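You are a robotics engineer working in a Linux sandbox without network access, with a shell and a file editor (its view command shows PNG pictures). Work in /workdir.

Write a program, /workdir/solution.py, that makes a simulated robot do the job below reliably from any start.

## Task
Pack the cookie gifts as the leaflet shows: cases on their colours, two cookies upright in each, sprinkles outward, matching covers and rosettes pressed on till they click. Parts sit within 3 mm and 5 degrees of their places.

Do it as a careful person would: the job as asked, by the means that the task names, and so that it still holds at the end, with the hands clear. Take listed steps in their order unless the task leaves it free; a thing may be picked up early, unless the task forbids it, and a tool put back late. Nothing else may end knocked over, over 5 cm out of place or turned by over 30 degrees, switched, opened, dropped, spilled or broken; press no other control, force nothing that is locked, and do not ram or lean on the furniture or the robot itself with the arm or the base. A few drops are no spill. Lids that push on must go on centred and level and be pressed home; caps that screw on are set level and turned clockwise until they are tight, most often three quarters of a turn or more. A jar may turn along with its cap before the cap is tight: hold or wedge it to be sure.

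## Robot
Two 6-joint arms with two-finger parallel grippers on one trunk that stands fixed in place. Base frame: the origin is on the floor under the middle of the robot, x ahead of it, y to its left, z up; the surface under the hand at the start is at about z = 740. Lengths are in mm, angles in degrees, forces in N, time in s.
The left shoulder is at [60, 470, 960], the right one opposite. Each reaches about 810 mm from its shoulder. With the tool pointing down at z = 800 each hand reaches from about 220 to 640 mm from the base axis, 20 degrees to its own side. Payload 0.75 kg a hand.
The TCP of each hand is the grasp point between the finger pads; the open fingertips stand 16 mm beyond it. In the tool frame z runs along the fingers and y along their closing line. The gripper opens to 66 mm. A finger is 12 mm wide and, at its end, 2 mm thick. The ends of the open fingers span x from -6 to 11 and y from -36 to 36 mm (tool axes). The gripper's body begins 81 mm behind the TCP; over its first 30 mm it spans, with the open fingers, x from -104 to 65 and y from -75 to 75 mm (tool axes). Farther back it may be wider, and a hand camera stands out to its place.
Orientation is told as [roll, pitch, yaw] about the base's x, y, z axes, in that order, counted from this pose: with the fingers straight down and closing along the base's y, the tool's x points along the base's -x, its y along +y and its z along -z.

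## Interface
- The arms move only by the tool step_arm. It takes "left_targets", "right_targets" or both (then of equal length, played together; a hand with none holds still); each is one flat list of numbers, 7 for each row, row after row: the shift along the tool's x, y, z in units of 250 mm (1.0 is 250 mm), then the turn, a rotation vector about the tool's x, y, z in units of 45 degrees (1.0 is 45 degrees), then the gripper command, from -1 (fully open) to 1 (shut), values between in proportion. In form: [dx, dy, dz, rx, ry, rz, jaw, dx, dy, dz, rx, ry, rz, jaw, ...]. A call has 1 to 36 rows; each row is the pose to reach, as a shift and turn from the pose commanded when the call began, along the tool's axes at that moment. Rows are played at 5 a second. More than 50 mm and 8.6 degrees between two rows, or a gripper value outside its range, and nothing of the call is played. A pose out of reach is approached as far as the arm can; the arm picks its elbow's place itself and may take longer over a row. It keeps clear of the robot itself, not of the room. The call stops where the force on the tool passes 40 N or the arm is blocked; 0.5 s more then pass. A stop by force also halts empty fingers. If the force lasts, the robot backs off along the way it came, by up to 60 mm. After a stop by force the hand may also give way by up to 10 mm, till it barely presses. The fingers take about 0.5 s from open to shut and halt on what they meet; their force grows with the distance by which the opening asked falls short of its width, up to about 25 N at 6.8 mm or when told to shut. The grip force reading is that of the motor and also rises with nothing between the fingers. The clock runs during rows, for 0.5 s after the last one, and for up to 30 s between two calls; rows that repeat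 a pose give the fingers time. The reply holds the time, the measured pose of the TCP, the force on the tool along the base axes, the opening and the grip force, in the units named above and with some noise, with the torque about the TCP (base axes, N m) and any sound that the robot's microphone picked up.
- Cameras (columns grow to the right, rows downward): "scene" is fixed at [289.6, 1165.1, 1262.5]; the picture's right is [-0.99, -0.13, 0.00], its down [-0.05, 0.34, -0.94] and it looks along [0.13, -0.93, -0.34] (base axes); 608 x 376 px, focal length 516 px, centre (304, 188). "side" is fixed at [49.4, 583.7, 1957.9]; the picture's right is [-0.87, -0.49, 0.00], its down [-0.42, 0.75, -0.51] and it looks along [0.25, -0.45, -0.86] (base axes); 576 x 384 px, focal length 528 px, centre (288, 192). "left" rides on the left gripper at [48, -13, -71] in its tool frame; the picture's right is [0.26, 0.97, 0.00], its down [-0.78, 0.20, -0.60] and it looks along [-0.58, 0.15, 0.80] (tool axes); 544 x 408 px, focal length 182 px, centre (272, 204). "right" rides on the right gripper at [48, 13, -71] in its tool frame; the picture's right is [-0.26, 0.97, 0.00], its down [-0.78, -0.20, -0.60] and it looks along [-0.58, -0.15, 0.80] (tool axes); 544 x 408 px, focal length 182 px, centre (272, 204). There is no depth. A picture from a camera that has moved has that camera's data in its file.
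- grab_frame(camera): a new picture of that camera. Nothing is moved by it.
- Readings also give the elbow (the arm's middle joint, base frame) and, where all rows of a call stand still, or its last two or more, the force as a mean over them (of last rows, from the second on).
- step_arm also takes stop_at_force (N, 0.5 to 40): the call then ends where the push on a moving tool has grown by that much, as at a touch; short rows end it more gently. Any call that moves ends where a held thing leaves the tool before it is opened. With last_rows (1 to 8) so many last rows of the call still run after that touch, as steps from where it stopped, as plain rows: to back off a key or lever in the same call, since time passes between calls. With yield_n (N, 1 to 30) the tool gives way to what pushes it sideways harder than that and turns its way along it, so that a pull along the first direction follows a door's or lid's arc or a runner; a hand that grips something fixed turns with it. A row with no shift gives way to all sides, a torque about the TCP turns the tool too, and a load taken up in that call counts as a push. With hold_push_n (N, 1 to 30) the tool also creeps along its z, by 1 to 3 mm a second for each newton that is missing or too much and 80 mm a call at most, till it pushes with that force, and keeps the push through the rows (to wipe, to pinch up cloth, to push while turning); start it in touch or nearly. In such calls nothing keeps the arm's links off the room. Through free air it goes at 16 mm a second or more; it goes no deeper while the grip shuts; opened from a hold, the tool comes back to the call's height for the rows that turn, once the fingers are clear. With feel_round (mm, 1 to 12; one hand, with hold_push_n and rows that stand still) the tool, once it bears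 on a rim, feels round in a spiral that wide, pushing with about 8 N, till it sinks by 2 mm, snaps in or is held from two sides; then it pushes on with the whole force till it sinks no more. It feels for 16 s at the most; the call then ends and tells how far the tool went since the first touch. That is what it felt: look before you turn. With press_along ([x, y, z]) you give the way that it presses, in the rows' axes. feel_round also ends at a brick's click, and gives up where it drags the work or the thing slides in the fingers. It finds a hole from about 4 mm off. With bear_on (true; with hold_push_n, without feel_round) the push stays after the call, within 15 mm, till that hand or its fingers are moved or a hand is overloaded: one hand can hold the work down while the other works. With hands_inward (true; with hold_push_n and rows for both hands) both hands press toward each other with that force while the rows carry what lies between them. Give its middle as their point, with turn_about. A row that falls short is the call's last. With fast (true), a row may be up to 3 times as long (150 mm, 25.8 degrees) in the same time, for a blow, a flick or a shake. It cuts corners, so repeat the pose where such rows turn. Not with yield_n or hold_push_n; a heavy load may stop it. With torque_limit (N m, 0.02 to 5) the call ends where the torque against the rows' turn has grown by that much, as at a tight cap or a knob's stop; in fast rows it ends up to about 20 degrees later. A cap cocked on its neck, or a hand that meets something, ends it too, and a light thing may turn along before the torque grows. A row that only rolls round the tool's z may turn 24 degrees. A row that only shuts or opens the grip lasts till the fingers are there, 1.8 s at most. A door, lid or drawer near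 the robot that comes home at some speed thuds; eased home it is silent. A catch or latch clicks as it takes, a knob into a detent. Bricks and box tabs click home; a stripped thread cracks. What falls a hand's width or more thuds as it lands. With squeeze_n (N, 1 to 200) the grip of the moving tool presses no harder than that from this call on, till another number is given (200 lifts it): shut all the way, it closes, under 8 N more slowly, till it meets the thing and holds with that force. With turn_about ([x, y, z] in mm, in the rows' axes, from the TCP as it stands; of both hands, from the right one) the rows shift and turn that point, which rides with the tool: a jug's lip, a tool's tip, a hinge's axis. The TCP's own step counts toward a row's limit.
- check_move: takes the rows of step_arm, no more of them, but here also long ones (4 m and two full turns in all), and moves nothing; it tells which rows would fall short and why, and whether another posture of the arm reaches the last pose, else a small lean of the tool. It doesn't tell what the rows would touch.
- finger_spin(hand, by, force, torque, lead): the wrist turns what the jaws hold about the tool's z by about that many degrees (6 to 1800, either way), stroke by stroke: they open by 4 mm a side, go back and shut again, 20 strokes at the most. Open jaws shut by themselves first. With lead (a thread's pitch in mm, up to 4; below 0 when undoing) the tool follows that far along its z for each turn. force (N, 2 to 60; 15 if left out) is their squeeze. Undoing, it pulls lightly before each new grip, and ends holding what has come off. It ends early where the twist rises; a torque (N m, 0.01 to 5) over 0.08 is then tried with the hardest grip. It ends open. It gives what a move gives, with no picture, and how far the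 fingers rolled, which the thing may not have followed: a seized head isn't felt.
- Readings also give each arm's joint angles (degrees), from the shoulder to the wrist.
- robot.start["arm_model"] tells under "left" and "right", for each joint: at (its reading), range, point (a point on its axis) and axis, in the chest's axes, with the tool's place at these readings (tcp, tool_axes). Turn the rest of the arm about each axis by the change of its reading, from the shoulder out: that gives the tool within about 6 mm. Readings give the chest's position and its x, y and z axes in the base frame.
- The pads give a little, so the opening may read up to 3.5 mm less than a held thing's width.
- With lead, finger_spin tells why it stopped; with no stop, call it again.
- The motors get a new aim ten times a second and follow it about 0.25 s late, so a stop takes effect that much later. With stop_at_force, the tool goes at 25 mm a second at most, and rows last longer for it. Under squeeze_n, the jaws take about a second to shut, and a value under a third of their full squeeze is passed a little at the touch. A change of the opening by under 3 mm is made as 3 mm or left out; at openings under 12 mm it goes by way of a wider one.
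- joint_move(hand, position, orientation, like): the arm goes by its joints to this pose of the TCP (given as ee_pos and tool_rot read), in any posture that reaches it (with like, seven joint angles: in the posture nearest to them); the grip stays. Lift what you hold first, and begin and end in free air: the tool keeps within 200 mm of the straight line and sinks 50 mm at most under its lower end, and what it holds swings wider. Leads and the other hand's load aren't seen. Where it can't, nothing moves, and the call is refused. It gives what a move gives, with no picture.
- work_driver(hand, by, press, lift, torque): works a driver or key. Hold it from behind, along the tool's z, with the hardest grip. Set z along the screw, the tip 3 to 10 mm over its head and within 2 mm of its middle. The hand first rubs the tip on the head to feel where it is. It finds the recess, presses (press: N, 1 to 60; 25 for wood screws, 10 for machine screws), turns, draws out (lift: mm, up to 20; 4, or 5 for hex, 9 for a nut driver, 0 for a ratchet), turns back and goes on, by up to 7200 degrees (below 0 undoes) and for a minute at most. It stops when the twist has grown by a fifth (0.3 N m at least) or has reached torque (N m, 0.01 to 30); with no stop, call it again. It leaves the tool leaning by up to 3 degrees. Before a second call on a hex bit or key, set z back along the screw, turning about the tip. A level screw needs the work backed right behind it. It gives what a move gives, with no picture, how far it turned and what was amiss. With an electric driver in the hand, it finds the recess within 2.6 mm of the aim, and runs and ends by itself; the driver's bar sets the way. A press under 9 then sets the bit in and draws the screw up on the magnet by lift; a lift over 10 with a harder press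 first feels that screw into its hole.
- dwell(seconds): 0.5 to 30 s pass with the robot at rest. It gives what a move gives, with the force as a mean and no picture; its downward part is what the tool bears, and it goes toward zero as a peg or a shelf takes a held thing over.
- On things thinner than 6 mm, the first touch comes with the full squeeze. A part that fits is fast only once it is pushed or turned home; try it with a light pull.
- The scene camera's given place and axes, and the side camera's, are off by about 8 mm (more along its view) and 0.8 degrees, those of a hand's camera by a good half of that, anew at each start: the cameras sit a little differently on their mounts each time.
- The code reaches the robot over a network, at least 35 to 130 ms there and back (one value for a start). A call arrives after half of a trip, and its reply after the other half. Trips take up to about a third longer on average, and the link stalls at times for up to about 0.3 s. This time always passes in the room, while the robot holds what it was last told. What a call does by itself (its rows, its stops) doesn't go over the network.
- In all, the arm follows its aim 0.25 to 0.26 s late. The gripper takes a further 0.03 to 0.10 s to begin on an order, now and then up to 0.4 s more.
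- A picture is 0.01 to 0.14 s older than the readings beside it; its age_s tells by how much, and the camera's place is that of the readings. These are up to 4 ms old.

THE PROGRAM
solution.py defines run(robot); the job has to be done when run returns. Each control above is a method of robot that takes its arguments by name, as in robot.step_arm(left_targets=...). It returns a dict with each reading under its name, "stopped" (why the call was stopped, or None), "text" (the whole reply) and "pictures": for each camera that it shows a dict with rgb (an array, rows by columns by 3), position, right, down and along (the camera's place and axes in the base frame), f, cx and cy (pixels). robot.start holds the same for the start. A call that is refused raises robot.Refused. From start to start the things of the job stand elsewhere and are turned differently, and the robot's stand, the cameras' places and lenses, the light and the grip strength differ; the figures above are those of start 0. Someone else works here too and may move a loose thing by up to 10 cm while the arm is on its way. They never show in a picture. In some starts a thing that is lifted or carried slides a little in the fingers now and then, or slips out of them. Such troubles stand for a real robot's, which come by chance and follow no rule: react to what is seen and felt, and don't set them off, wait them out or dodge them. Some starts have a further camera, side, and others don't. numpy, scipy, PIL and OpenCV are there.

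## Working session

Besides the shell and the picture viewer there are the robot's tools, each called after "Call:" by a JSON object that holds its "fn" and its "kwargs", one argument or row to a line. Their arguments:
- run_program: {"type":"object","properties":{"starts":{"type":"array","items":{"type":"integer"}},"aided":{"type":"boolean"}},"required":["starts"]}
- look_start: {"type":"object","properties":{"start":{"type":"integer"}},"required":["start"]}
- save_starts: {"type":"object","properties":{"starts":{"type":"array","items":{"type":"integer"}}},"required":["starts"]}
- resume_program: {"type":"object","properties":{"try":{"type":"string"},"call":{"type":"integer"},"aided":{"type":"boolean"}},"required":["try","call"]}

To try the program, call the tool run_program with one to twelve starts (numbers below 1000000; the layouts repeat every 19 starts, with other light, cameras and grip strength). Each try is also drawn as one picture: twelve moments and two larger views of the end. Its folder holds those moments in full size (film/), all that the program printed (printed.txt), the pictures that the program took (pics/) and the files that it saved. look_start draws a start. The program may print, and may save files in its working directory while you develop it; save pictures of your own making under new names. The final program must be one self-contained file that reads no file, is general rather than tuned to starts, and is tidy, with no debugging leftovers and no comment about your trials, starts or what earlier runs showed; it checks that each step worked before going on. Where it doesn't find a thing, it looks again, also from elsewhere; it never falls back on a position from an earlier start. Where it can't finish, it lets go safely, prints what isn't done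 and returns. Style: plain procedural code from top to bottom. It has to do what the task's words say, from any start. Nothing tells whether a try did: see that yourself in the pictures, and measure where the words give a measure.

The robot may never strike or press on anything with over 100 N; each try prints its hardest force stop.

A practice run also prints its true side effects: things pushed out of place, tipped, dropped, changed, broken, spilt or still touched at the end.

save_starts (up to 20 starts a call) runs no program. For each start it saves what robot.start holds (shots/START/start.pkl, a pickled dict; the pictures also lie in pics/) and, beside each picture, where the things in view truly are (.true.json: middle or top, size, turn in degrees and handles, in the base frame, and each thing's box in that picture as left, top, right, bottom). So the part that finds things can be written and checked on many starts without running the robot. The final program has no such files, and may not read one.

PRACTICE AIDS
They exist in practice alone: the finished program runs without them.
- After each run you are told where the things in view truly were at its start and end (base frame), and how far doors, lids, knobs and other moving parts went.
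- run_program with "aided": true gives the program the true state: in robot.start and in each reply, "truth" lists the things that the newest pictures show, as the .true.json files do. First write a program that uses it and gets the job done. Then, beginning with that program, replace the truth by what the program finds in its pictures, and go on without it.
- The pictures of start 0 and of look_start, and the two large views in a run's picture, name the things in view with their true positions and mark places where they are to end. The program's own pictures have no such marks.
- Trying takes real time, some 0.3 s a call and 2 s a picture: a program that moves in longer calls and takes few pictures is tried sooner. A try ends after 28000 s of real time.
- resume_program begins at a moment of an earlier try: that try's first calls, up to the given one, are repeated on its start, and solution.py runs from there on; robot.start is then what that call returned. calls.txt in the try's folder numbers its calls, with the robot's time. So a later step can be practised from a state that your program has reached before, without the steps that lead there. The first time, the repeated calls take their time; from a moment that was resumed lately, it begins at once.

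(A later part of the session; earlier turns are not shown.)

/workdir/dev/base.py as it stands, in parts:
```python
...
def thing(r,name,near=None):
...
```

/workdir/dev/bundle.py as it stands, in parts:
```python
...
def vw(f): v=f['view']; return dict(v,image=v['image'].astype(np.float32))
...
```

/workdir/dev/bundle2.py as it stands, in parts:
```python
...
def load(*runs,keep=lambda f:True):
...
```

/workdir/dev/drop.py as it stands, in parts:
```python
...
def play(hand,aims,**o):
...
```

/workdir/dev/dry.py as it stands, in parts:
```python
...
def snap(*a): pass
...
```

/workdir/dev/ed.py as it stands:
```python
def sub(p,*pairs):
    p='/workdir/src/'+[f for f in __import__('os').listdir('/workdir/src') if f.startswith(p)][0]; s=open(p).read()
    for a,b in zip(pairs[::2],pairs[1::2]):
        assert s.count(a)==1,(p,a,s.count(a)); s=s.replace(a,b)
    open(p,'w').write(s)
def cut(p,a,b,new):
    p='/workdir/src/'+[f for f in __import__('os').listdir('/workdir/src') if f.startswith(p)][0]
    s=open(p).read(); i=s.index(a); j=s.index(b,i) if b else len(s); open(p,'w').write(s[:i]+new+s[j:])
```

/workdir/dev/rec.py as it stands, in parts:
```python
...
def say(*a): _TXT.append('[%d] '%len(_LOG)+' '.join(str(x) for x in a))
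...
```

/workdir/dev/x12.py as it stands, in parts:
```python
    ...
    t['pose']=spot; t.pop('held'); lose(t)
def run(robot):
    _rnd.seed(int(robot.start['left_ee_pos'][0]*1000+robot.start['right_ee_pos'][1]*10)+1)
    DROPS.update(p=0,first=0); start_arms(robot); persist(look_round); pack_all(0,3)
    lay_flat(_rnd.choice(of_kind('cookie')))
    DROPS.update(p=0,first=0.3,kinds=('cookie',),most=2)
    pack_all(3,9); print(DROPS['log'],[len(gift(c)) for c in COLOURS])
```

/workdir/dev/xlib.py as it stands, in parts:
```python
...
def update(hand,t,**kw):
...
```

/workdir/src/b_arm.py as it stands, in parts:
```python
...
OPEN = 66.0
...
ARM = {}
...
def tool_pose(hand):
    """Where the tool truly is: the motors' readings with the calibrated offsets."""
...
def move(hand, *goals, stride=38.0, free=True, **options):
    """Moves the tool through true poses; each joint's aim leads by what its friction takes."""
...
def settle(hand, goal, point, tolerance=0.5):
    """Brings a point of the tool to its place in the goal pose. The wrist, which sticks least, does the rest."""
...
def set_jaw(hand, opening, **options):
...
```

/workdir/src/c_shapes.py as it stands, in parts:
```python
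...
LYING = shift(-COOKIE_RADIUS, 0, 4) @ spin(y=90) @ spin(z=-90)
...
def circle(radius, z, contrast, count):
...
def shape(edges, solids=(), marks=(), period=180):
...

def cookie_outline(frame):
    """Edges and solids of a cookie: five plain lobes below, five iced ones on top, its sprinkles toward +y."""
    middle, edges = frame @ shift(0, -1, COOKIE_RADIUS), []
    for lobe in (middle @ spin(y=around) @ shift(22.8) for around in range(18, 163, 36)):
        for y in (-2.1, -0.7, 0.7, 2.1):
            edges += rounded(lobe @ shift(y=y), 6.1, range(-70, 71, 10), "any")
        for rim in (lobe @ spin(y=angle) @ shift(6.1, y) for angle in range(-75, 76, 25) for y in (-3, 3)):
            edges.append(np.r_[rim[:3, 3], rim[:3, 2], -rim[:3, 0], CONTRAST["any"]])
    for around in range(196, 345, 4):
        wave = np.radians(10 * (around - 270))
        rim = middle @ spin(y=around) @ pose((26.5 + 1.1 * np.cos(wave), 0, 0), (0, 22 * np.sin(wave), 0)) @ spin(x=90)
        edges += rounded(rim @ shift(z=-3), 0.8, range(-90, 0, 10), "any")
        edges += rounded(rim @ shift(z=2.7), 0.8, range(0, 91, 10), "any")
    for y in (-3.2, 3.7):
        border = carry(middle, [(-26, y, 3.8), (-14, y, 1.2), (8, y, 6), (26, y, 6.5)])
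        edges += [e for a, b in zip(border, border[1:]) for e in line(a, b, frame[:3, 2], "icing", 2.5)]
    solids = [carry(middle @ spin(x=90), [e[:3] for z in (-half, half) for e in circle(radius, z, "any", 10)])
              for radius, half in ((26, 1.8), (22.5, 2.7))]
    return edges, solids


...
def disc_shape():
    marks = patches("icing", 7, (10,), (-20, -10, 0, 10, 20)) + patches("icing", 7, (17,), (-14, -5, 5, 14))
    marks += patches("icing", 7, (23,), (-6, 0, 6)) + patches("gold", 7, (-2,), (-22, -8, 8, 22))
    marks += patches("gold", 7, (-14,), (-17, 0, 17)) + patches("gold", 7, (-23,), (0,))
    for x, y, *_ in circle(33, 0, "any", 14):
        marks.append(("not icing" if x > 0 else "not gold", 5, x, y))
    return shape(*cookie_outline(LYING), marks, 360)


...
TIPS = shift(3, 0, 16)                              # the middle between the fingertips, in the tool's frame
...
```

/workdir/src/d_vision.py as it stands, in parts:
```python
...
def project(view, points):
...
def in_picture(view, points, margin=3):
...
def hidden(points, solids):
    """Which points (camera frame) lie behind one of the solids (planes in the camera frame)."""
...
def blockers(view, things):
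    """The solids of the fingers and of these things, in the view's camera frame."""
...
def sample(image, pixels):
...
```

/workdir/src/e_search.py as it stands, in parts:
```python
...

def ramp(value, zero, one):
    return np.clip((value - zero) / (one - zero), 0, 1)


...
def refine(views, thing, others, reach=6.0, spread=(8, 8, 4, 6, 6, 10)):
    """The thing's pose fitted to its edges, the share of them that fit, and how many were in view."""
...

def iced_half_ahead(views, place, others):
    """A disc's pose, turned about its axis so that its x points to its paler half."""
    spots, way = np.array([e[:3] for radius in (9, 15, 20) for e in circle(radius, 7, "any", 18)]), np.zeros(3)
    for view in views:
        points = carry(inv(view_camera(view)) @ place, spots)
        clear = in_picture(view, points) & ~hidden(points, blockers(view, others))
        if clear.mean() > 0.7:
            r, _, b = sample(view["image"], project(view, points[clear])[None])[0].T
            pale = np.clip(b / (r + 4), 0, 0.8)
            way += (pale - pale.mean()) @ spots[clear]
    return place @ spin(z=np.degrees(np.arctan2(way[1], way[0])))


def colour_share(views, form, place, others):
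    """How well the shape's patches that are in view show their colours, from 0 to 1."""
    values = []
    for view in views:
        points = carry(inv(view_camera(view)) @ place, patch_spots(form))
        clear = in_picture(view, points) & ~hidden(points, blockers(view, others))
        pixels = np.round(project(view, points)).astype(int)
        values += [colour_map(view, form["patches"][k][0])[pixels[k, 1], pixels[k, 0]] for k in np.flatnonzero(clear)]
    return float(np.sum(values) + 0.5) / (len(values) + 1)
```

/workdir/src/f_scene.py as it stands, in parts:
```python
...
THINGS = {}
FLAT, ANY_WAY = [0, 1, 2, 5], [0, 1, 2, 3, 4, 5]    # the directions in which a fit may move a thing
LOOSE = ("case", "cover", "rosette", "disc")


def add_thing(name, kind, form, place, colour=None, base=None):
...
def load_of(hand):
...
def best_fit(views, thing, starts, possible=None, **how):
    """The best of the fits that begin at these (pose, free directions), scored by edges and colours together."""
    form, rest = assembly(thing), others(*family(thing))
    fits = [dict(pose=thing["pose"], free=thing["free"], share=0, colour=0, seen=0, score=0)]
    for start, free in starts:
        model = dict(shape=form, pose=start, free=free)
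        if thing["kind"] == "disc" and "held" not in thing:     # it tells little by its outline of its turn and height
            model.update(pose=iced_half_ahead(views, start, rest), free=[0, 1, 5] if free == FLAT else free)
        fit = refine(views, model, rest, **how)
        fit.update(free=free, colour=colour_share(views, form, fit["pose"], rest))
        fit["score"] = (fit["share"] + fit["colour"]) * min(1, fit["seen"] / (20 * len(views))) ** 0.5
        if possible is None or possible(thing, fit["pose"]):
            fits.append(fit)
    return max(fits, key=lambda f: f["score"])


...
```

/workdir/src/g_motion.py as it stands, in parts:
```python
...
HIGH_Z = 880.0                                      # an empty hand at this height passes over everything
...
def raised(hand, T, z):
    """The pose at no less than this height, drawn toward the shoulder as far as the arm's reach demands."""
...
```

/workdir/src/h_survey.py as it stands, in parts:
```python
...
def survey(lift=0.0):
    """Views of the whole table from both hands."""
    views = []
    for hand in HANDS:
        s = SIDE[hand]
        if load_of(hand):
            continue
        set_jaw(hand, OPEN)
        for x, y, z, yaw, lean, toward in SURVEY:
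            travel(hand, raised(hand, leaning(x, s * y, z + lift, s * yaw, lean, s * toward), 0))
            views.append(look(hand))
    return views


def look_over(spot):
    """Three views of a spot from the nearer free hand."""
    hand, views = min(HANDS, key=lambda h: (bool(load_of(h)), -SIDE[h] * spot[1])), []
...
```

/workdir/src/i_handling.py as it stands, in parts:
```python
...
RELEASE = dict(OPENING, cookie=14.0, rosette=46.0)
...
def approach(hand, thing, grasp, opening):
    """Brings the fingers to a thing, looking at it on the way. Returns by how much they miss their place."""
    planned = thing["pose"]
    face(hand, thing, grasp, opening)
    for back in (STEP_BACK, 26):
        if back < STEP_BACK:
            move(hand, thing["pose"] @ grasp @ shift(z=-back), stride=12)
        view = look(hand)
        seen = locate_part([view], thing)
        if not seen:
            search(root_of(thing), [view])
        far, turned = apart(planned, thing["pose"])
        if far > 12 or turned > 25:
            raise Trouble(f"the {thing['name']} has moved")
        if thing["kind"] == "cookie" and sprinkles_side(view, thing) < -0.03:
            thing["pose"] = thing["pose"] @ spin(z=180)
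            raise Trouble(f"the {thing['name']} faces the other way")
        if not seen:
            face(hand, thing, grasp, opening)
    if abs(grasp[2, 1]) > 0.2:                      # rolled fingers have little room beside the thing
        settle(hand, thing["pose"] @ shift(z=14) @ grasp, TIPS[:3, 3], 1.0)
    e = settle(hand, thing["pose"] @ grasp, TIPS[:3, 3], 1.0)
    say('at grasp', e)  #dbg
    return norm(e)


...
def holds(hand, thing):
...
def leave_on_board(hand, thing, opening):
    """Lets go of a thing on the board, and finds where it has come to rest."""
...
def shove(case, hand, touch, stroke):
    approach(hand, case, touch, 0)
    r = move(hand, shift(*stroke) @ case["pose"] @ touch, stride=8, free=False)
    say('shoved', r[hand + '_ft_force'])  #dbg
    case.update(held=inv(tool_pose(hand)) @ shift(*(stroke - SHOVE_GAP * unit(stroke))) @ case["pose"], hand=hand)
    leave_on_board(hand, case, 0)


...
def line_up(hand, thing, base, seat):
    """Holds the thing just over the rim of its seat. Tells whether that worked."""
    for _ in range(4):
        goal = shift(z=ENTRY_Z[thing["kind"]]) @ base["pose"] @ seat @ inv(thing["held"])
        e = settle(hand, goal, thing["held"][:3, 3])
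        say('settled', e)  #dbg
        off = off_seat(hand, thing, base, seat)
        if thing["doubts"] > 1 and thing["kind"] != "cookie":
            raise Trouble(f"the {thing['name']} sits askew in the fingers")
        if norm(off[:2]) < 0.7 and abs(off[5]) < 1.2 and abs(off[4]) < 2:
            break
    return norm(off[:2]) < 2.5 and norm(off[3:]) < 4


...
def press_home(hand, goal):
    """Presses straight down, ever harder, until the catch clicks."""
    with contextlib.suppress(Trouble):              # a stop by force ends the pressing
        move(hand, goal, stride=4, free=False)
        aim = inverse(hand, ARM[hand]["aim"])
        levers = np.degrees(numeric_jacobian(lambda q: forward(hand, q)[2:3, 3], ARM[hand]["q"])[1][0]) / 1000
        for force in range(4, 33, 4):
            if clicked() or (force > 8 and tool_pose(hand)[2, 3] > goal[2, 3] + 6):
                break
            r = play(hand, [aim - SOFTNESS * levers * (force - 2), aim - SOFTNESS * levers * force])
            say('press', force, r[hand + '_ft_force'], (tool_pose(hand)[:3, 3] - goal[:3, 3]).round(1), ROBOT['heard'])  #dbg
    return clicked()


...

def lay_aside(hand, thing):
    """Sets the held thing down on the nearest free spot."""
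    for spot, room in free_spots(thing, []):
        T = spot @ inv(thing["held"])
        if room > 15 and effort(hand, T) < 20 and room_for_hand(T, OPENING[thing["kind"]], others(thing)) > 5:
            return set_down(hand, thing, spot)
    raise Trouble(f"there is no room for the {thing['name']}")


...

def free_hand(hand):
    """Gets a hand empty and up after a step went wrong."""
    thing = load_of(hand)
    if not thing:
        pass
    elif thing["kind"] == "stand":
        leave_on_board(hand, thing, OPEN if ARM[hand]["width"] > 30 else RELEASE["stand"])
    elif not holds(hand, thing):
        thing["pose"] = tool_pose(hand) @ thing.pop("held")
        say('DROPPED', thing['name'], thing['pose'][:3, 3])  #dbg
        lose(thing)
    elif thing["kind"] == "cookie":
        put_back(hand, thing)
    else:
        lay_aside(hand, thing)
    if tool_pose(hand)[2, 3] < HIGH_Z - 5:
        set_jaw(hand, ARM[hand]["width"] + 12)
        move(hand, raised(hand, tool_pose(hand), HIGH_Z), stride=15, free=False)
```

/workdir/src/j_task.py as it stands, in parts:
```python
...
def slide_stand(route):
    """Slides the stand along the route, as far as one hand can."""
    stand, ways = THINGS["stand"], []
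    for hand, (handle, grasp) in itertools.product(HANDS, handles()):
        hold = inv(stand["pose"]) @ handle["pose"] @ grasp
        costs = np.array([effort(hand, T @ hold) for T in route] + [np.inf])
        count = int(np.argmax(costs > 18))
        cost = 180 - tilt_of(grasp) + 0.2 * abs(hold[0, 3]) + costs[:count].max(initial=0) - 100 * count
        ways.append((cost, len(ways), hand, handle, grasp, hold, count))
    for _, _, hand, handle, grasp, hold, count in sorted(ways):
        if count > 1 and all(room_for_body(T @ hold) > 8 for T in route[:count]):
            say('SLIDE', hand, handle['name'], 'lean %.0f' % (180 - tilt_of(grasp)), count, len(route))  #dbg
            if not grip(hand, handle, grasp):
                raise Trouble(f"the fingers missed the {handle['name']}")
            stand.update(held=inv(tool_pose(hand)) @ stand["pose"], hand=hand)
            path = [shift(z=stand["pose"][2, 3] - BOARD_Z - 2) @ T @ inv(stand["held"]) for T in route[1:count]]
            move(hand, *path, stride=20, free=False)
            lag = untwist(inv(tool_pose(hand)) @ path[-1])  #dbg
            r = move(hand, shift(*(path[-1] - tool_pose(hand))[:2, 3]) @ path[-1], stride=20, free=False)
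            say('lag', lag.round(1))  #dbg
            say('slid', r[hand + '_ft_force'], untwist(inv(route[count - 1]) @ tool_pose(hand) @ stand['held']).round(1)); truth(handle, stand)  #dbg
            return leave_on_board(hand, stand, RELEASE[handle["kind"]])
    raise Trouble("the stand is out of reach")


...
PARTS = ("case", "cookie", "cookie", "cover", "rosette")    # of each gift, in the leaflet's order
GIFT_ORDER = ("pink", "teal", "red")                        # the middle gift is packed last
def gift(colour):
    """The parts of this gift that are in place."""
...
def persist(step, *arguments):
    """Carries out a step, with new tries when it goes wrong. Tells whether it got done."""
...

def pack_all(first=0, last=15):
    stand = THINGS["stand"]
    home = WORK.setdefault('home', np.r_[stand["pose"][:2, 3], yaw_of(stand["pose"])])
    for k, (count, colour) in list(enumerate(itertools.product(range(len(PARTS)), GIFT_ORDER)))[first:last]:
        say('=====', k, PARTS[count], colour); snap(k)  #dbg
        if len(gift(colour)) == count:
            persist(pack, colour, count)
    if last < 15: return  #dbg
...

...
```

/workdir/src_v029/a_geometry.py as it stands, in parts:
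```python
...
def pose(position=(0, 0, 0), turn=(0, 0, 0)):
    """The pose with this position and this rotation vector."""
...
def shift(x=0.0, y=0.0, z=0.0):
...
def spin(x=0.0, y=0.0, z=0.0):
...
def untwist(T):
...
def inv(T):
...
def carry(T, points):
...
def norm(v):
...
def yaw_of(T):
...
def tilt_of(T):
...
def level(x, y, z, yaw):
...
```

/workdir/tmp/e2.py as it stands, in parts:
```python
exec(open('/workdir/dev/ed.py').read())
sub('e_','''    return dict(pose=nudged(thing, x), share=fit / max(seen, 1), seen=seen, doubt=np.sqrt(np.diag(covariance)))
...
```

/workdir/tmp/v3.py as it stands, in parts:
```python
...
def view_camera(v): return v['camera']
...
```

```bash
cd /workdir && cat > tmp/e3.py <<'E'
exec(open('/workdir/dev/ed.py').read())
sub('c_','def cookie_outline(frame):','def cookie_outline(frame, trim=0.0):',
'@ shift(22.8) for around','@ shift(22.8 - trim) for around',
'''        rim = middle @ spin(y=around) @ pose((26.5 + 1.1 * np.cos(wave), 0, 0), (0, 22 * np.sin(wave), 0)) @ spin(x=90)
''','''        rim = middle @ spin(y=around) @ shift(26.5 - trim + 1.1 * np.cos(wave)) @ spin(y=22 * np.sin(wave)) @ spin(x=90)
''','shape(*cookie_outline(LYING), marks, 360)','shape(*cookie_outline(LYING, 0.7), marks, 360)')
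cut('e_','def iced_half_ahead(','def colour_share(','''def iced_half_ahead(views, place, others):
    """A disc's pose, turned about its axis so that its x points to its paler half."""
    spots, way = np.array([e[:3] for radius in (9, 15, 20) for e in circle(radius, 7, "any", 18)]), np.zeros(3)
    for view in views:
        points = carry(inv(view_camera(view)) @ place, spots)
        clear = in_picture(view, points) & ~hidden(points, blockers(view, others))
        if clear.mean() > 0.7:
            r, _, b = sample(view["image"], project(view, points[clear])[None])[0].T
            pale = np.clip(b / (r + 4), 0, 0.8)
            way += (pale - pale.mean()) @ spots[clear]
    return place @ spin(z=np.degrees(np.arctan2(way[1], way[0])))


def refine_disc(views, disc, others, **how):
    """Fits a loose disc. It may lie on either face, and its outline tells little of its turn and its height."""
    start, fits = iced_half_ahead(views, disc["pose"], others), []
    free = [0, 1, 5] if disc["free"] == FLAT else disc["free"]
    for slant, flip in ((-10, np.eye(4)), (12, shift(z=8) @ spin(x=180))):
        fit = refine(views, dict(disc, pose=start @ spin(z=slant) @ flip, free=free), others, **how)
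        fits.append(dict(fit, pose=fit["pose"] @ flip))
    return max(fits, key=lambda fit: fit["share"])


''')
sub('f_','''        model = dict(shape=form, pose=start, free=free)
        if thing["kind"] == "disc" and "held" not in thing:     # it tells little by its outline of its turn and height
            model.update(pose=iced_half_ahead(views, start, rest), free=[0, 1, 5] if free == FLAT else free)
        fit = refine(views, model, rest, **how)
''','''        fit = fitter(views, dict(shape=form, pose=start, free=free), rest, **how)
''','''    fits = [dict(pose=thing["pose"], free=thing["free"], share=0, colour=0, seen=0, score=0)]
''','''    fitter = refine_disc if thing["kind"] == "disc" and "held" not in thing else refine
    fits = [dict(pose=thing["pose"], free=thing["free"], share=0, colour=0, seen=0, score=0)]
''','''FLAT, ANY_WAY = [0, 1, 2, 5], [0, 1, 2, 3, 4, 5]    # the directions in which a fit may move a thing
''','')
sub('e_','''def ramp(''','''FLAT, ANY_WAY = [0, 1, 2, 5], [0, 1, 2, 3, 4, 5]    # the directions in which a fit may move a thing


def ramp(''')
E
python tmp/e3.py && python tmp/v3.py
```

```text
030_start0 211 [ 546.2 -126.3  748. ] -109 0.66 0.65 was [ 545.8 -124.8  746.7] -123
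030_start0 213 [ 545.9 -126.6  748. ] -111 0.60 0.61 was [ 548.1 -125.9  742.4] -112
030_start0 384 [ 548.4 -126.9  748. ] -112 0.69 0.74 was [ 549.2 -126.4  743.6] 178
030_start0 386 [ 546.9 -126.5  748. ] -111 0.62 0.70 was [ 548.1 -126.   741.9] 174
030_start0 417 [ 544.1 -128.1  748. ] -74 0.74 0.61 was [ 543.9 -128.7  742.3] -109
030_start0 419 [ 544.8 -128.   748. ] -110 0.68 0.55 was [ 544.3 -128.6  742.4] -109
030_start0 447 [ 546.2 -126.2  748. ] -111 0.70 0.76 was [ 547.5 -125.9  746.6] -148
030_start0 449 [ 546.4 -126.1  748. ] -111 0.65 0.72 was [ 547.8 -125.5  742.9] -147
030_start0 476 [ 546.5 -126.3  748. ] -111 0.60 0.62 was [ 548.7 -126.1  741.6] -113
030_start0 478 [ 544.7 -128.1  748. ] -112 0.57 0.60 was [ 549.2 -126.7  741.2] -112
030_start0 508 [ 548.2 -127.   748. ] -111 0.67 0.74 was [ 549.5 -126.7  743.3] 177
030_start0 510 [ 547.2 -126.5  748. ] -113 0.60 0.69 was [ 549.  -126.8  744. ] 179
030_start0 539 [ 549.4 -123.5  748. ] -111 0.65 0.75 was [ 551.  -123.   743.1] 179
030_start0 541 [ 547.8 -123.1  748. ] -111 0.58 0.65 was [ 548.6 -122.8  744.8] -112
030_start0 556 [ 549.5 -123.8  748. ] -110 0.65 0.76 was [ 549.8 -124.4  745. ] 177
030_start25 270 [488.   58.6 748. ] 38 0.79 0.88 was [487.3  58.6 745.9] 38
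030_start25 272 [488.2  58.6 748. ] 38 0.74 0.89 was [487.5  58.7 746.2] 38
030_start25 286 [481.5  55.  748. ] 69 0.77 0.76 was [481.   54.4 745.5] 69
030_start25 300 [480.8  51.3 748. ] 66 0.61 0.75 was [482.   54.7 749.5] 68
030_start25 302 [479.8  51.9 748. ] 70 0.52 0.78 was [481.6  54.6 749. ] 70
030_start5 204 [467.4  16.3 748. ] -138 0.76 0.95 was [470.   12.6 744.5] -139
030_start5 206 [467.3  16.2 748. ] -138 0.70 0.91 was [468.5  14.6 746.8] -138
030_start5 220 [458.3  23.1 748. ] -78 0.74 0.97 was [460.1  23.2 745.4] -78
030_start5 224 [454.   21.2 748. ] -77 0.78 0.98 was [453.2  22.2 743.4] -77
030_start5 226 [454.  21. 748.] -77 0.74 0.93 was [453.6  21.5 744.6] -77
030_start5 259 [456.6  21.4 748. ] -75 0.76 0.97 was [455.9  22.4 743.7] -75
030_start5 261 [456.4  21.1 748. ] -75 0.76 0.93 was [456.   21.6 744.5] -75
```

View /workdir/tmp/a.png

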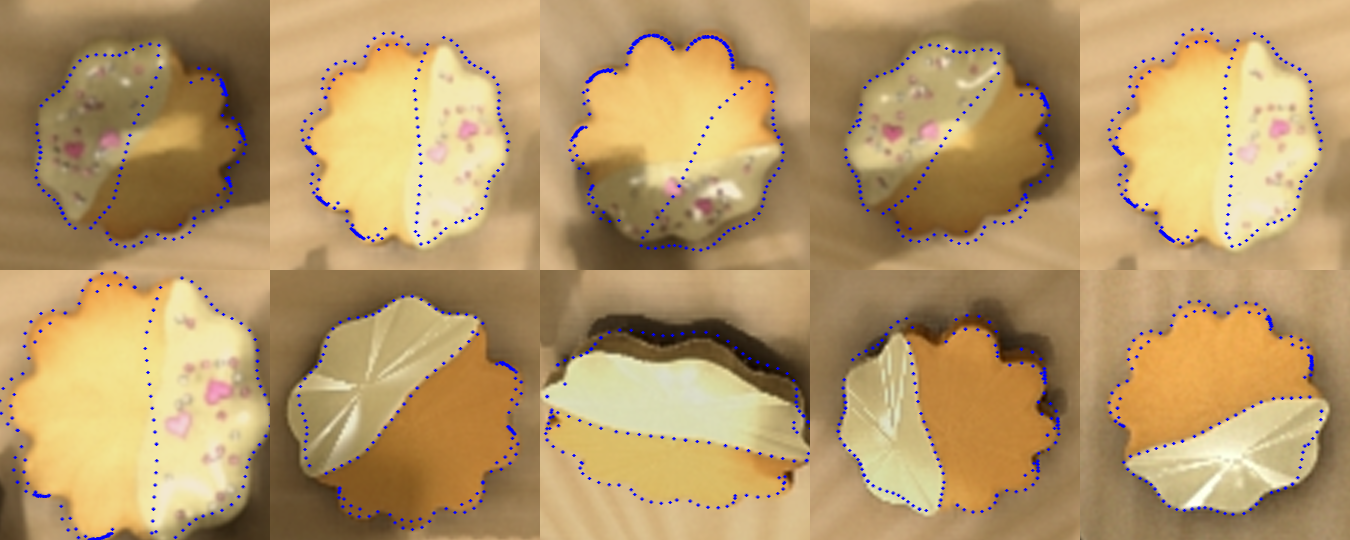

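```bash
cd /workdir && cat > tmp/e4.py <<'E'
exec(open('/workdir/dev/ed.py').read())
sub('i_','''    e = settle(hand, thing["pose"] @ grasp, TIPS[:3, 3], 1.0)
    say('at grasp', e)  #dbg
    return norm(e)
''','''    return norm(settle(hand, thing["pose"] @ grasp, TIPS[:3, 3], 1.0))
''','''    r = move(hand, shift(*stroke) @ case["pose"] @ touch, stride=8, free=False)
    say('shoved', r[hand + '_ft_force'])  #dbg
''','''    move(hand, shift(*stroke) @ case["pose"] @ touch, stride=8, free=False)
''','''        e = settle(hand, goal, thing["held"][:3, 3])
        say('settled', e)  #dbg
''','''        settle(hand, goal, thing["held"][:3, 3])
''','''            r = play(hand, [aim''','''            play(hand, [aim''',
'''say('press', force, r[hand + '_ft_force'], ''','''say('press', force, ''',
'''    thing = load_of(hand)
    if not thing:
        pass
    elif thing["kind"] == "stand":
        leave_on_board(hand, thing, OPEN if ARM[hand]["width"] > 30 else RELEASE["stand"])
    elif not holds(hand, thing):
''','''    if load_of(hand):
        unload(hand, load_of(hand))
    if tool_pose(hand)[2, 3] < HIGH_Z - 5:
        set_jaw(hand, ARM[hand]["width"] + 12)
        move(hand, raised(hand, tool_pose(hand), HIGH_Z), stride=15, free=False)
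@@@def unload(hand, thing):
    """Gets rid of the held thing, or notes that it is gone."""
    if thing["kind"] == "stand":
        leave_on_board(hand, thing, OPEN if ARM[hand]["width"] > 30 else RELEASE["stand"])
    elif not holds(hand, thing):
''','''        lay_aside(hand, thing)
    if tool_pose(hand)[2, 3] < HIGH_Z - 5:
        set_jaw(hand, ARM[hand]["width"] + 12)
        move(hand, raised(hand, tool_pose(hand), HIGH_Z), stride=15, free=False)
''','''        lay_aside(hand, thing)
''')
p='/workdir/src/i_handling.py'; s=open(p).read(); i=s.index('def free_hand'); j=s.index('@@@')
open(p,'w').write(s[:i]+s[j+3:]+'\n\n'+s[i:j])
sub('j_','''            lag = untwist(inv(tool_pose(hand)) @ path[-1])  #dbg
            r = move(hand,''','''            move(hand,''','''            say('lag', lag.round(1))  #dbg
            say('slid', r[hand + '_ft_force'], ''','''            say('slid', ''')
cut('j_','def pack_all(','def run(','''def pack_all():
    """Packs the gifts part by part, takes up once more what was left undone, and slides the stand back."""
    stand = THINGS["stand"]
    home = np.r_[stand["pose"][:2, 3], yaw_of(stand["pose"])]
    for _, count, colour in itertools.product(range(2), range(len(PARTS)), GIFT_ORDER):
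        if len(gift(colour)) == count:
            say('=====', 3 * count + GIFT_ORDER.index(colour), PARTS[count], colour); snap(3 * count + GIFT_ORDER.index(colour))  #dbg
            persist(pack, colour, count)
    say('===== 15'); snap(15)  #dbg
    if not persist(move_stand, home, (30, 18)):
        print("Not done: the stand is not back at its place.")


''')
open('/workdir/dev/part.py','w').write('''
WORK={}
def pack_part(first=0, last=15):
    stand = THINGS["stand"]
    home = WORK.setdefault('home', np.r_[stand["pose"][:2, 3], yaw_of(stand["pose"])])
    for k, (count, colour) in list(enumerate(itertools.product(range(len(PARTS)), GIFT_ORDER)))[first:last]:
        say('=====', k, PARTS[count], colour); snap(k)
        if len(gift(colour)) == count: persist(pack, colour, count)
    if last == 15: persist(move_stand, home, (30, 18))
''')
E
python tmp/e4.py && sed -i 's/pack_all(/pack_part(/g' dev/x12.py && tail -32 src/i_handling.py && ./mk.sh dev/part.py dev/drop.py dev/found.py dev/x12.py
```

```text
def put_back(hand, cookie):
    """Puts the held cookie back into a rack, or else aside."""
    sites = [(rack, seat @ spin(z=turn)) for rack, seat in vacant_slots(*of_kind("rack")) for turn in (0, 180)]
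    costs = [effort(hand, rack["pose"] @ seat @ inv(cookie["held"])) for rack, seat in sites]
    if cookie["tries"] > 3 or min(costs, default=np.inf) == np.inf:
        return lay_aside(hand, cookie)
    with counted(cookie):
        insert(hand, cookie, *sites[np.argmin(costs)])


def unload(hand, thing):
    """Gets rid of the held thing, or notes that it is gone."""
    if thing["kind"] == "stand":
        leave_on_board(hand, thing, OPEN if ARM[hand]["width"] > 30 else RELEASE["stand"])
    elif not holds(hand, thing):
        thing["pose"] = tool_pose(hand) @ thing.pop("held")
        say('DROPPED', thing['name'], thing['pose'][:3, 3])  #dbg
        lose(thing)
    elif thing["kind"] == "cookie":
        put_back(hand, thing)
    else:
        lay_aside(hand, thing)


def free_hand(hand):
    """Gets a hand empty and up after a step went wrong."""
    if load_of(hand):
        unload(hand, load_of(hand))
    if tool_pose(hand)[2, 3] < HIGH_Z - 5:
        set_jaw(hand, ARM[hand]["width"] + 12)
        move(hand, raised(hand, tool_pose(hand), HIGH_Z), stride=15, free=False)
2143 solution.py
```

Call:
{"fn": "run_program", "kwargs": {
  "starts": [0,6,25,29],
  "aided": true
}}

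```text
start 0: the program ran to its end; ended at 1097 s after 556 calls; force stops 0; side effects: none; picture: runs/032_start0/film.png
truly, at the start (base frame, mm): gift display stand middle [485.0, -20.0, 758.0], turned -90.0 degrees; pink cookie case middle [310.0, -136.0, 760.0], turned 87.0 degrees; gift cookie middle [459.0, 210.0, 780.0], turned -90.0 degrees; gift cookie middle [459.0, -250.0, 780.0], turned -90.0 degrees; red cookie case middle [583.0, -55.0, 760.0], turned -116.0 degrees; gift cookie middle [495.0, 210.0, 780.0], turned -90.0 degrees; gift cookie middle [495.0, -250.0, 780.0], turned -90.0 degrees; teal cookie case middle [387.0, 66.0, 760.0], turned -29.0 degrees; gift cookie middle [531.0, 210.0, 780.0], turned -90.0 degrees; gift cookie middle [531.0, -250.0, 780.0], turned -90.0 degrees; pink striped cover middle [592.0, -382.0, 774.0], turned -45.0 degrees; gold rosette middle [628.0, 270.0, 755.0], turned -71.0 degrees; red striped cover middle [345.0, -309.0, 774.0], turned -42.0 degrees; gold rosette middle [334.0, 349.0, 755.0], turned 25.0 degrees; teal striped cover middle [317.0, -407.0, 774.0], turned -73.0 degrees; gold rosette middle [377.0, 269.0, 755.0], turned 8.0 degrees
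truly, at the end (base frame, mm): gift display stand middle [353.0, -1.0, 758.0], turned -91.0 degrees; pink cookie case middle [356.0, 91.0, 772.0], turned -92.0 degrees; gift cookie middle [343.0, 91.0, 790.0], turned -91.0 degrees; gift cookie middle [337.0, -93.0, 790.0], turned -91.0 degrees; red cookie case middle [353.0, 0.0, 772.0], turned -91.0 degrees; gift cookie middle [339.0, 0.0, 790.0], turned -91.0 degrees; gift cookie middle [364.0, -93.0, 790.0], turned 89.0 degrees; teal cookie case middle [350.0, -93.0, 772.0], turned 89.0 degrees; gift cookie middle [370.0, 91.0, 791.0], turned 88.0 degrees; gift cookie middle [520.0, -119.0, 752.0], turned 158.0 degrees; pink striped cover middle [592.0, -382.0, 774.0], turned -45.0 degrees; gold rosette middle [628.0, 270.0, 755.0], turned -71.0 degrees; red striped cover middle [345.0, -309.0, 774.0], turned -42.0 degrees; gold rosette middle [334.0, 349.0, 755.0], turned 25.0 degrees; teal striped cover middle [317.0, -407.0, 774.0], turned -73.0 degrees; gold rosette middle [377.0, 269.0, 755.0], turned 8.0 degrees
Trouble: the cookie 4 is out of reach.
Trouble: the cookie 4 has moved.
Trouble: the cookie 4 has moved.
Trouble: the cookie 4 has moved.
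Trouble: the cookie 4 is out of reach.
Trouble: the cookie 4 is out of reach.
Trouble: the cookie 4 is out of reach.
Trouble: the cookie 4 is out of reach.
Trouble: the cookie 4 is out of reach.
[] [3, 2, 3]

start 6: the program ran to its end; ended at 1123 s after 580 calls; force stops 0; side effects: none; picture: runs/032_start6/film.png
truly, at the start (base frame, mm): gift display stand middle [491.0, -22.0, 758.0], turned -89.0 degrees; pink cookie case middle [351.0, -278.0, 760.0], turned 77.0 degrees; gift cookie middle [460.0, 208.0, 780.0], turned -89.0 degrees; gift cookie middle [470.0, -252.0, 780.0], turned -89.0 degrees; red cookie case middle [333.0, 218.0, 760.0], turned 43.0 degrees; gift cookie middle [496.0, 208.0, 780.0], turned -89.0 degrees; gift cookie middle [506.0, -252.0, 780.0], turned -89.0 degrees; teal cookie case middle [594.0, 76.0, 760.0], turned 69.0 degrees; gift cookie middle [532.0, 209.0, 780.0], turned -89.0 degrees; gift cookie middle [542.0, -251.0, 780.0], turned -89.0 degrees; pink striped cover middle [379.0, -374.0, 774.0], turned -82.0 degrees; gold rosette middle [352.0, 318.0, 755.0], turned 29.0 degrees; red striped cover middle [627.0, -295.0, 774.0], turned 154.0 degrees; gold rosette middle [609.0, 249.0, 755.0], turned -157.0 degrees; teal striped cover middle [349.0, -479.0, 770.0], turned 174.0 degrees; gold rosette middle [626.0, 337.0, 755.0], turned -45.0 degrees
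truly, at the end (base frame, mm): gift display stand middle [356.0, -1.0, 758.0], turned -92.0 degrees; pink cookie case middle [359.0, 90.0, 772.0], turned 88.0 degrees; gift cookie middle [346.0, 90.0, 790.0], turned -92.0 degrees; gift cookie middle [485.0, -161.0, 752.0], turned -20.0 degrees; red cookie case middle [357.0, -1.0, 772.0], turned 88.0 degrees; gift cookie middle [343.0, -1.0, 791.0], turned -91.0 degrees; gift cookie middle [340.0, -92.0, 790.0], turned -92.0 degrees; teal cookie case middle [354.0, -93.0, 772.0], turned 88.0 degrees; gift cookie middle [373.0, 90.0, 790.0], turned 88.0 degrees; gift cookie middle [367.0, -94.0, 790.0], turned 88.0 degrees; pink striped cover middle [379.0, -374.0, 774.0], turned -82.0 degrees; gold rosette middle [352.0, 318.0, 755.0], turned 29.0 degrees; red striped cover middle [628.0, -295.0, 774.0], turned 154.0 degrees; gold rosette middle [610.0, 249.0, 755.0], turned -157.0 degrees; teal striped cover middle [350.0, -479.0, 770.0], turned 174.0 degrees; gold rosette middle [626.0, 337.0, 755.0], turned -45.0 degrees
Trouble: the cookie 3 is out of reach.
Trouble: the cookie 3 is out of reach.
Trouble: the cookie 3 is out of reach.
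Trouble: the cookie 3 is out of reach.
Trouble: the cookie 3 is out of reach.
Trouble: the cookie 3 is out of reach.
Trouble: the cookie 3 is out of reach.
Trouble: the cookie 3 is out of reach.
Trouble: the cookie 3 is out of reach.
[] [3, 2, 3]

start 25: the program ran to its end; ended at 1058 s after 539 calls; force stops 0; side effects: none; picture: runs/032_start25/film.png
truly, at the start (base frame, mm): gift display stand middle [491.0, -22.0, 758.0], turned -89.0 degrees; pink cookie case middle [351.0, -278.0, 760.0], turned 77.0 degrees; gift cookie middle [460.0, 208.0, 780.0], turned -89.0 degrees; gift cookie middle [470.0, -252.0, 780.0], turned -89.0 degrees; red cookie case middle [333.0, 218.0, 760.0], turned 43.0 degrees; gift cookie middle [496.0, 208.0, 780.0], turned -89.0 degrees; gift cookie middle [506.0, -252.0, 780.0], turned -89.0 degrees; teal cookie case middle [594.0, 76.0, 760.0], turned 69.0 degrees; gift cookie middle [532.0, 209.0, 780.0], turned -89.0 degrees; gift cookie middle [542.0, -251.0, 780.0], turned -89.0 degrees; pink striped cover middle [379.0, -374.0, 774.0], turned -82.0 degrees; gold rosette middle [352.0, 318.0, 755.0], turned 29.0 degrees; red striped cover middle [627.0, -295.0, 774.0], turned 154.0 degrees; gold rosette middle [609.0, 249.0, 755.0], turned -157.0 degrees; teal striped cover middle [349.0, -479.0, 770.0], turned 174.0 degrees; gold rosette middle [626.0, 337.0, 755.0], turned -45.0 degrees
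truly, at the end (base frame, mm): gift display stand middle [357.0, -3.0, 758.0], turned -91.0 degrees; pink cookie case middle [359.0, 88.0, 772.0], turned 89.0 degrees; gift cookie middle [347.0, 88.0, 790.0], turned -91.0 degrees; gift cookie middle [341.0, -94.0, 791.0], turned -91.0 degrees; red cookie case middle [357.0, -3.0, 772.0], turned 89.0 degrees; gift cookie middle [373.0, 87.0, 790.0], turned 89.0 degrees; gift cookie middle [343.0, -2.0, 790.0], turned -91.0 degrees; teal cookie case middle [355.0, -94.0, 772.0], turned 89.0 degrees; gift cookie middle [493.0, 80.0, 752.0], turned -40.0 degrees; gift cookie middle [368.0, -94.0, 790.0], turned 89.0 degrees; pink striped cover middle [379.0, -374.0, 774.0], turned -82.0 degrees; gold rosette middle [352.0, 318.0, 755.0], turned 29.0 degrees; red striped cover middle [627.0, -295.0, 774.0], turned 154.0 degrees; gold rosette middle [609.0, 249.0, 755.0], turned -157.0 degrees; teal striped cover middle [350.0, -479.0, 770.0], turned 174.0 degrees; gold rosette middle [626.0, 337.0, 755.0], turned -45.0 degrees
Trouble: stopped in row 8 (right hand): the held thing left the tool; the commanded pose is now the measured one.
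Trouble: the cookie 1 is out of reach.
Trouble: the cookie 1 has moved.
Trouble: the cookie 1 is out of reach.
Trouble: the cookie 1 is out of reach.
Trouble: there is no way to fetch the cookie 1.
Trouble: the cookie 1 is out of reach.
Trouble: the cookie 1 is out of reach.
Trouble: there is no way to fetch the cookie 1.
Trouble: the cookie 1 is out of reach.
[] [3, 2, 3]

start 29: the program ran to its end; ended at 1075 s after 584 calls; force stops 0; side effects: none; picture: runs/032_start29/film.png
truly, at the start (base frame, mm): gift display stand middle [426.0, 62.0, 758.0], turned 176.0 degrees; pink cookie case middle [338.0, -142.0, 760.0], turned -80.0 degrees; gift cookie middle [461.0, 222.0, 780.0], turned -90.0 degrees; gift cookie middle [461.0, -238.0, 780.0], turned -90.0 degrees; red cookie case middle [602.0, -35.0, 760.0], turned 8.0 degrees; gift cookie middle [497.0, 222.0, 780.0], turned -90.0 degrees; gift cookie middle [497.0, -238.0, 780.0], turned -90.0 degrees; teal cookie case middle [345.0, 214.0, 760.0], turned -7.0 degrees; gift cookie middle [533.0, 222.0, 780.0], turned -90.0 degrees; gift cookie middle [533.0, -238.0, 780.0], turned -90.0 degrees; pink striped cover middle [532.0, -379.0, 774.0], turned -11.0 degrees; gold rosette middle [348.0, 282.0, 755.0], turned 102.0 degrees; red striped cover middle [655.0, -318.0, 772.0], turned -168.0 degrees; gold rosette middle [483.0, 299.0, 755.0], turned 88.0 degrees; teal striped cover middle [357.0, -335.0, 774.0], turned -141.0 degrees; gold rosette middle [365.0, 340.0, 755.0], turned 127.0 degrees
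truly, at the end (base frame, mm): gift display stand middle [351.0, 1.0, 758.0], turned 93.0 degrees; pink cookie case middle [355.0, -91.0, 772.0], turned -87.0 degrees; gift cookie middle [331.0, 94.0, 790.0], turned -87.0 degrees; gift cookie middle [358.0, 95.0, 790.0], turned 93.0 degrees; red cookie case middle [351.0, 1.0, 772.0], turned 93.0 degrees; gift cookie middle [337.0, 0.0, 790.0], turned -87.0 degrees; gift cookie middle [341.0, -93.0, 790.0], turned -87.0 degrees; teal cookie case middle [345.0, 93.0, 772.0], turned -87.0 degrees; gift cookie middle [368.0, -89.0, 790.0], turned 93.0 degrees; gift cookie middle [475.0, -91.0, 752.0], turned -128.0 degrees; pink striped cover middle [532.0, -379.0, 774.0], turned -11.0 degrees; gold rosette middle [348.0, 281.0, 755.0], turned 102.0 degrees; red striped cover middle [655.0, -318.0, 772.0], turned -168.0 degrees; gold rosette middle [483.0, 299.0, 755.0], turned 88.0 degrees; teal striped cover middle [357.0, -336.0, 774.0], turned -141.0 degrees; gold rosette middle [365.0, 339.0, 755.0], turned 127.0 degrees
Trouble: the cookie 4 has moved.
Trouble: the cookie 4 has moved.
Trouble: the held thing left the tool.
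Trouble: the cookie 4 is out of reach.
Trouble: the cookie 4 has moved.
Trouble: the cookie 4 has moved.
Trouble: the cookie 4 has moved.
Trouble: the cookie 4 is out of reach.
Trouble: the cookie 4 has moved.
Trouble: the cookie 4 is out of reach.
['cookie 6'] [3, 2, 3]
```

```bash
cd /workdir && for r in 032_start0 032_start29; do echo $r; grep -n "LAID\|FOUND\|TROUBLE\|fit cookie\|FETCH cookie\|fallen" runs/$r/say.txt | sed 's/  */ /g;s/\[ /[/g;s/ \]/]/g' | cut -c1-130 | head -48; done
```

```text
032_start0
120:[191] LAID [556.39 -94.1] 
122:[200] fallen flat 1.44 any 1.30 tilt 92 [455. -224. 789.]
123:[200] fit cookie 4 [-17.1 2. 37. 145.4 5.4 101.8] share 0.68 col 0.75 n 519 
124:[200] FOUND cookie 4 disc [544. -126. 752.] tilt 0 true off [1.8 5.3 -0.2] 0
125:[209] fallen flat 1.39 any 1.14 tilt 92 [457. -220. 794.]
126:[209] fit cookie 4 [-0.3 1.3 0. 0. 0. -1.9] share 0.61 col 0.79 n 521 
127:[209] FOUND cookie 4 disc [545. -126. 752.] tilt 0 true off [0.6 5.4 -0.2] 0
128:[209] FETCH cookie 4 right cost 16 lean 12 [519.03 -126.] -114
129:[213] fit cookie 4 [2. -0.3 0. -0. -0. 2.9] share 0.68 col 0.65 n 263 
130:[215] fit cookie 4 [-0.3 0. 0. -0. 0. 0.1] share 0.68 col 0.64 n 268 
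134:[227] fit cookie 4 [1.9 0. 0. -0. 0. 1.8] share 0.71 col 0.64 n 240 
135:[227] TROUBLE the cookie 4 is out of reach 
136:[238] fallen flat 1.40 any 0.00 tilt 0 [518. -127. 748.]
137:[238] fit cookie 4 [-1.9 -1.9 0. -0. 0. -38.2] share 0.63 col 0.77 n 534 
138:[238] FOUND cookie 4 disc [517. -124. 752.] tilt 0 true off [2.4 5.2 -0.2] 0
139:[238] FETCH cookie 4 right cost 8 lean 4 [519.03 -126.] -150
140:[241] fit cookie 4 [-0.7 1.4 0. 0. 0. 37.4] share 0.65 col 0.68 n 232 
141:[241] TROUBLE the cookie 4 has moved 
261:[386] fallen flat 1.38 any 1.01 tilt 90 [516. -135. 766.]
262:[386] fit cookie 4 [-0.4 -0.6 -0. -0. 0. -1.6] share 0.62 col 0.76 n 571 
263:[386] FOUND cookie 4 disc [517. -124. 752.] tilt 0 true off [1.5 5.4 -0.2] 0
264:[386] FETCH cookie 4 right cost 9 lean 4 [519.03 -126.] -114
265:[390] fit cookie 4 [1.7 0.7 0. -0. 0. -34.9] share 0.73 col 0.51 n 253 
266:[390] TROUBLE the cookie 4 has moved 
267:[401] fallen flat 1.39 any 1.05 tilt 94 [516. -136. 767.]
268:[401] fit cookie 4 [-1.2 -1.5 0. 0. -0. 35.8] share 0.60 col 0.78 n 566 
269:[401] FOUND cookie 4 disc [518. -124. 752.] tilt 0 true off [1.4 5.4 -0.3] 0
270:[401] FETCH cookie 4 right cost 8 lean 4 [519.03 -126.] -113
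271:[405] fit cookie 4 [1.9 0.7 -0. 0. -0. 0.6] share 0.70 col 0.59 n 263 
272:[407] fit cookie 4 [-0.2 -0.8 0. -0. -0. 32.] share 0.61 col 0.64 n 202 
273:[407] TROUBLE the cookie 4 has moved 
274:[418] fallen flat 1.37 any 1.05 tilt 94 [516. -136. 767.]
275:[418] fit cookie 4 [-1.4 1.1 0. 0. 0. -33.4] share 0.60 col 0.78 n 553 
276:[418] FOUND cookie 4 disc [518. -124. 752.] tilt 0 true off [1.2 5.4 -0.2] 0
277:[418] FETCH cookie 4 right cost 8 lean 4 [519.03 -126.] -114
278:[421] fit cookie 4 [0.6 0.5 0. 0. -0. 1.5] share 0.75 col 0.68 n 232 
279:[423] fit cookie 4 [-0.1 0.8 0. -0. -0. 0.6] share 0.64 col 0.58 n 204 
283:[438] fit cookie 4 [0.6 -0.5 0. -0. -0. -1.1] share 0.73 col 0.70 n 264 
284:[438] TROUBLE the cookie 4 is out of reach 
285:[450] fallen flat 1.40 any 1.03 tilt 97 [516. -136. 765.]
286:[450] fit cookie 4 [-0.9 -1.1 0. -0. 0. 0.1] share 0.64 col 0.77 n 557 
287:[450] FOUND cookie 4 disc [518. -125. 752.] tilt 0 true off [1.3 5.4 -0.2] 0
288:[450] FETCH cookie 4 right cost 8 lean 4 [519.03 -126.] -115
289:[453] fit cookie 4 [0.8 0.3 0. -0. -0. 0.4] share 0.77 col 0.70 n 213 
290:[455] fit cookie 4 [-1.2 0.3 0. -0. -0. -1.8] share 0.71 col 0.62 n 183 
294:[468] fit cookie 4 [1.3 -0.1 0. -0. -0. -0.4] share 0.76 col 0.75 n 234 
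295:[468] TROUBLE the cookie 4 is out of reach 
296:[480] fallen flat 1.33 any 1.08 tilt 95 [515. -137. 765.]
032_start29
147:[246] LAID [463.34 -74.76] 
149:[255] fallen flat 1.43 any 1.27 tilt 97 [501. -199. 796.]
150:[255] fit cookie 4 [-17.1 1.8 37.1 144.9 6.5 101.5] share 0.72 col 0.72 n 596 
151:[255] FOUND cookie 4 disc [491. -95. 752.] tilt 0 true off [-2.4 -2. -0.2] 0
152:[264] fallen flat 1.33 any 1.12 tilt 86 [488. -93. 765.]
153:[264] fit cookie 4 [1.4 -0.5 0. -0. 0. -34.9] share 0.65 col 0.69 n 636 
154:[264] FOUND cookie 4 disc [492. -96. 752.] tilt 0 true off [-3.1 -0.7 -0.2] 0
155:[264] FETCH cookie 4 right cost 8 lean 4 [478.36 -86.57] -73
156:[267] fit cookie 4 [-1.7 0.6 0. -0. -0. 35.1] share 0.65 col 0.74 n 164 
157:[267] TROUBLE the cookie 4 has moved 
158:[278] fallen flat 1.31 any 1.09 tilt 92 [499. -99. 765.]
159:[278] fit cookie 4 [1.2 -1.9 0. 0. 0. -36.] share 0.61 col 0.70 n 623 
160:[278] FOUND cookie 4 disc [492. -97. 752.] tilt 0 true off [-3. -0.4 -0.2] 0
161:[278] FETCH cookie 4 right cost 8 lean 4 [478.46 -106.57] -74
162:[281] fit cookie 4 [-2.6 -1.7 0. -0. -0. 35.9] share 0.70 col 0.75 n 136 
163:[281] TROUBLE the cookie 4 has moved 
171:[296] TROUBLE the held thing left the tool 
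175:[307] FOUND cookie 6 cookie [463. -237. 783.] tilt 0 true off [-2. -2.1 -3.3] 90
299:[449] fallen flat 1.34 any 1.12 tilt 99 [500. -94. 769.]
300:[449] fit cookie 4 [2. 0.7 0. -0. 0. -0.] share 0.61 col 0.73 n 668 
301:[449] FOUND cookie 4 disc [492. -95. 752.] tilt 0 true off [-2.6 -1.8 -0.2] 0
302:[449] FETCH cookie 4 right cost 8 lean 4 [478.36 -86.57] -38
303:[452] fit cookie 4 [-1.7 -0.1 0. 0. -0. 1.4] share 0.75 col 0.77 n 143 
304:[454] fit cookie 4 [0.2 0.1 0. -0. -0. -0.2] share 0.69 col 0.58 n 135 
308:[466] fit cookie 4 [-1.3 -0.6 0. -0. -0. -0.1] share 0.67 col 0.70 n 132 
309:[466] TROUBLE the cookie 4 is out of reach 
310:[478] fallen flat 1.33 any 1.37 tilt 58 [360. -98. 790.]
311:[478] fit cookie 4 [1.7 0. 0. 0. 0. -36.6] share 0.61 col 0.72 n 629 
312:[478] FOUND cookie 4 disc [479. -85. 752.] tilt 0 true off [-2.1 -1.9 -0.2] 0
313:[478] FETCH cookie 4 right cost 8 lean 0 [478.36 -86.57] -75
314:[482] fit cookie 4 [-0.5 -1. 0. -0. -0. 36.7] share 0.70 col 0.82 n 172 
315:[482] TROUBLE the cookie 4 has moved 
316:[493] fallen flat 1.44 any 1.17 tilt 38 [359. -113. 785.]
317:[493] fit cookie 4 [1.3 0.9 0. 0. 0. -0.] share 0.69 col 0.75 n 655 
318:[493] FOUND cookie 4 disc [480. -85. 752.] tilt 0 true off [-2.5 -2.1 -0.2] 0
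319:[493] FETCH cookie 4 right cost 8 lean 4 [478.36 -86.57] -38
320:[496] fit cookie 4 [0.9 0.1 0. -0. -0. -36.] share 0.64 col 0.72 n 163 
321:[496] TROUBLE the cookie 4 has moved 
322:[507] fallen flat 1.36 any 1.13 tilt 88 [487. -88. 765.]
323:[507] fit cookie 4 [0.9 -0.2 0. 0. 0. 0.2] share 0.65 col 0.71 n 642 
324:[507] FOUND cookie 4 disc [480. -86. 752.] tilt 0 true off [-3.4 -0.7 -0.2] 0
325:[507] FETCH cookie 4 right cost 8 lean 4 [478.36 -86.57] -74
326:[510] fit cookie 4 [-0.7 -0. 0. 0. 0. 0.6] share 0.68 col 0.69 n 156 
327:[512] fit cookie 4 [-0.3 0.4 0. -0. -0. 35.7] share 0.60 col 0.56 n 165 
328:[512] TROUBLE the cookie 4 has moved 
329:[523] fallen flat 1.34 any 1.08 tilt 82 [475. -85. 769.]
330:[523] fit cookie 4 [0.5 -1.1 0. 0. 0. -2.1] share 0.65 col 0.69 n 686 
331:[523] FOUND cookie 4 disc [480. -86. 752.] tilt 0 true off [-3.1 -0.6 -0.2] 0
```

```bash
cd /workdir && cat > tmp/v6.py <<'E'
exec(open('/workdir/dev/bundle2.py').read())
def view_camera(v): return v['camera']
spots=np.array([(x,y,7) for x in np.arange(4,24,1.) for y in np.arange(-22,22.1,1) if np.hypot(x,y)<23])
for run,name in(('030_start0','cookie 4'),('032_start0','cookie 4'),('032_start29','cookie 4'),('030_start25','cookie 3'),('030_start5','cookie 2'),('032_start6','cookie 3'),('032_start25','cookie 1')):
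    fs=load(run,keep=lambda f:f['kind']=='disc' and f['name']==name and not f['held'] and tilt_of(f['pose'])<1)
    last={}
    for f in fs: last[f['n']]=f
    o=[]
    for f in list(last.values())[:14]:
        v=vw(f); blockers=lambda view,things,f=f: f['solids']
        ARM[v['hand']]=dict(mount=inv(v['tool'])@v['camera'])
        P=iced_half_ahead([v],level(*f['pose'][:2,3],748,0),[])
        pts=carry(inv(v['camera'])@P,spots); ok=in_picture(v,pts)&~hidden(pts,f['solids'])
        r,g,b=sample(v['image'],project(v,pts[ok])[None])[0].T
        m=(r-2*g+b)/(r+20); m-=np.median(m)
        o.append('%4.0f:%.2f'%(yaw_of(P),np.percentile(m,96)))
    print(run,' '.join(o))
E
python tmp/v6.py
```

```text
030_start0 -123:0.37 -130:0.44 -139:0.25 -126:0.32  -83:0.31 -124:0.34 -129:0.35 -128:0.44 -124:0.35 -127:0.38 -138:0.25 -128:0.29 -137:0.27 -120:0.31
032_start0 -114:0.30 -124:0.37  -99:0.33 -101:0.32 -162:0.36  -90:0.30 -101:0.38 -100:0.33 -118:0.37 -106:0.33 -120:0.35 -119:0.38 -110:0.34 -123:0.36
032_start29  -60:0.39  -60:0.44  -41:0.37  -39:0.45  -52:0.42  -47:0.39  -72:0.40  -76:0.40  -65:0.43  -60:0.42  -65:0.44  -64:0.44  -46:0.41  -76:0.44
030_start25   44:0.07   42:0.08   76:0.09   79:0.06   88:0.05
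030_start5 -125:0.06 -133:0.07  -69:0.06  -69:0.06  -73:0.08  -69:0.07  -72:0.07
032_start6  -69:0.05  -72:0.04  -69:0.06  -75:0.10  -78:0.11 -104:0.10 -103:0.09 -110:0.11  -96:0.10  -96:0.08  -95:0.11  -93:0.08 -104:0.07 -105:0.08
032_start25   47:0.40   40:0.44   38:0.40   49:0.41   48:0.45   40:0.36   33:0.39   31:0.44   32:0.41   44:0.39   47:0.42   41:0.33   31:0.40   28:0.46
```

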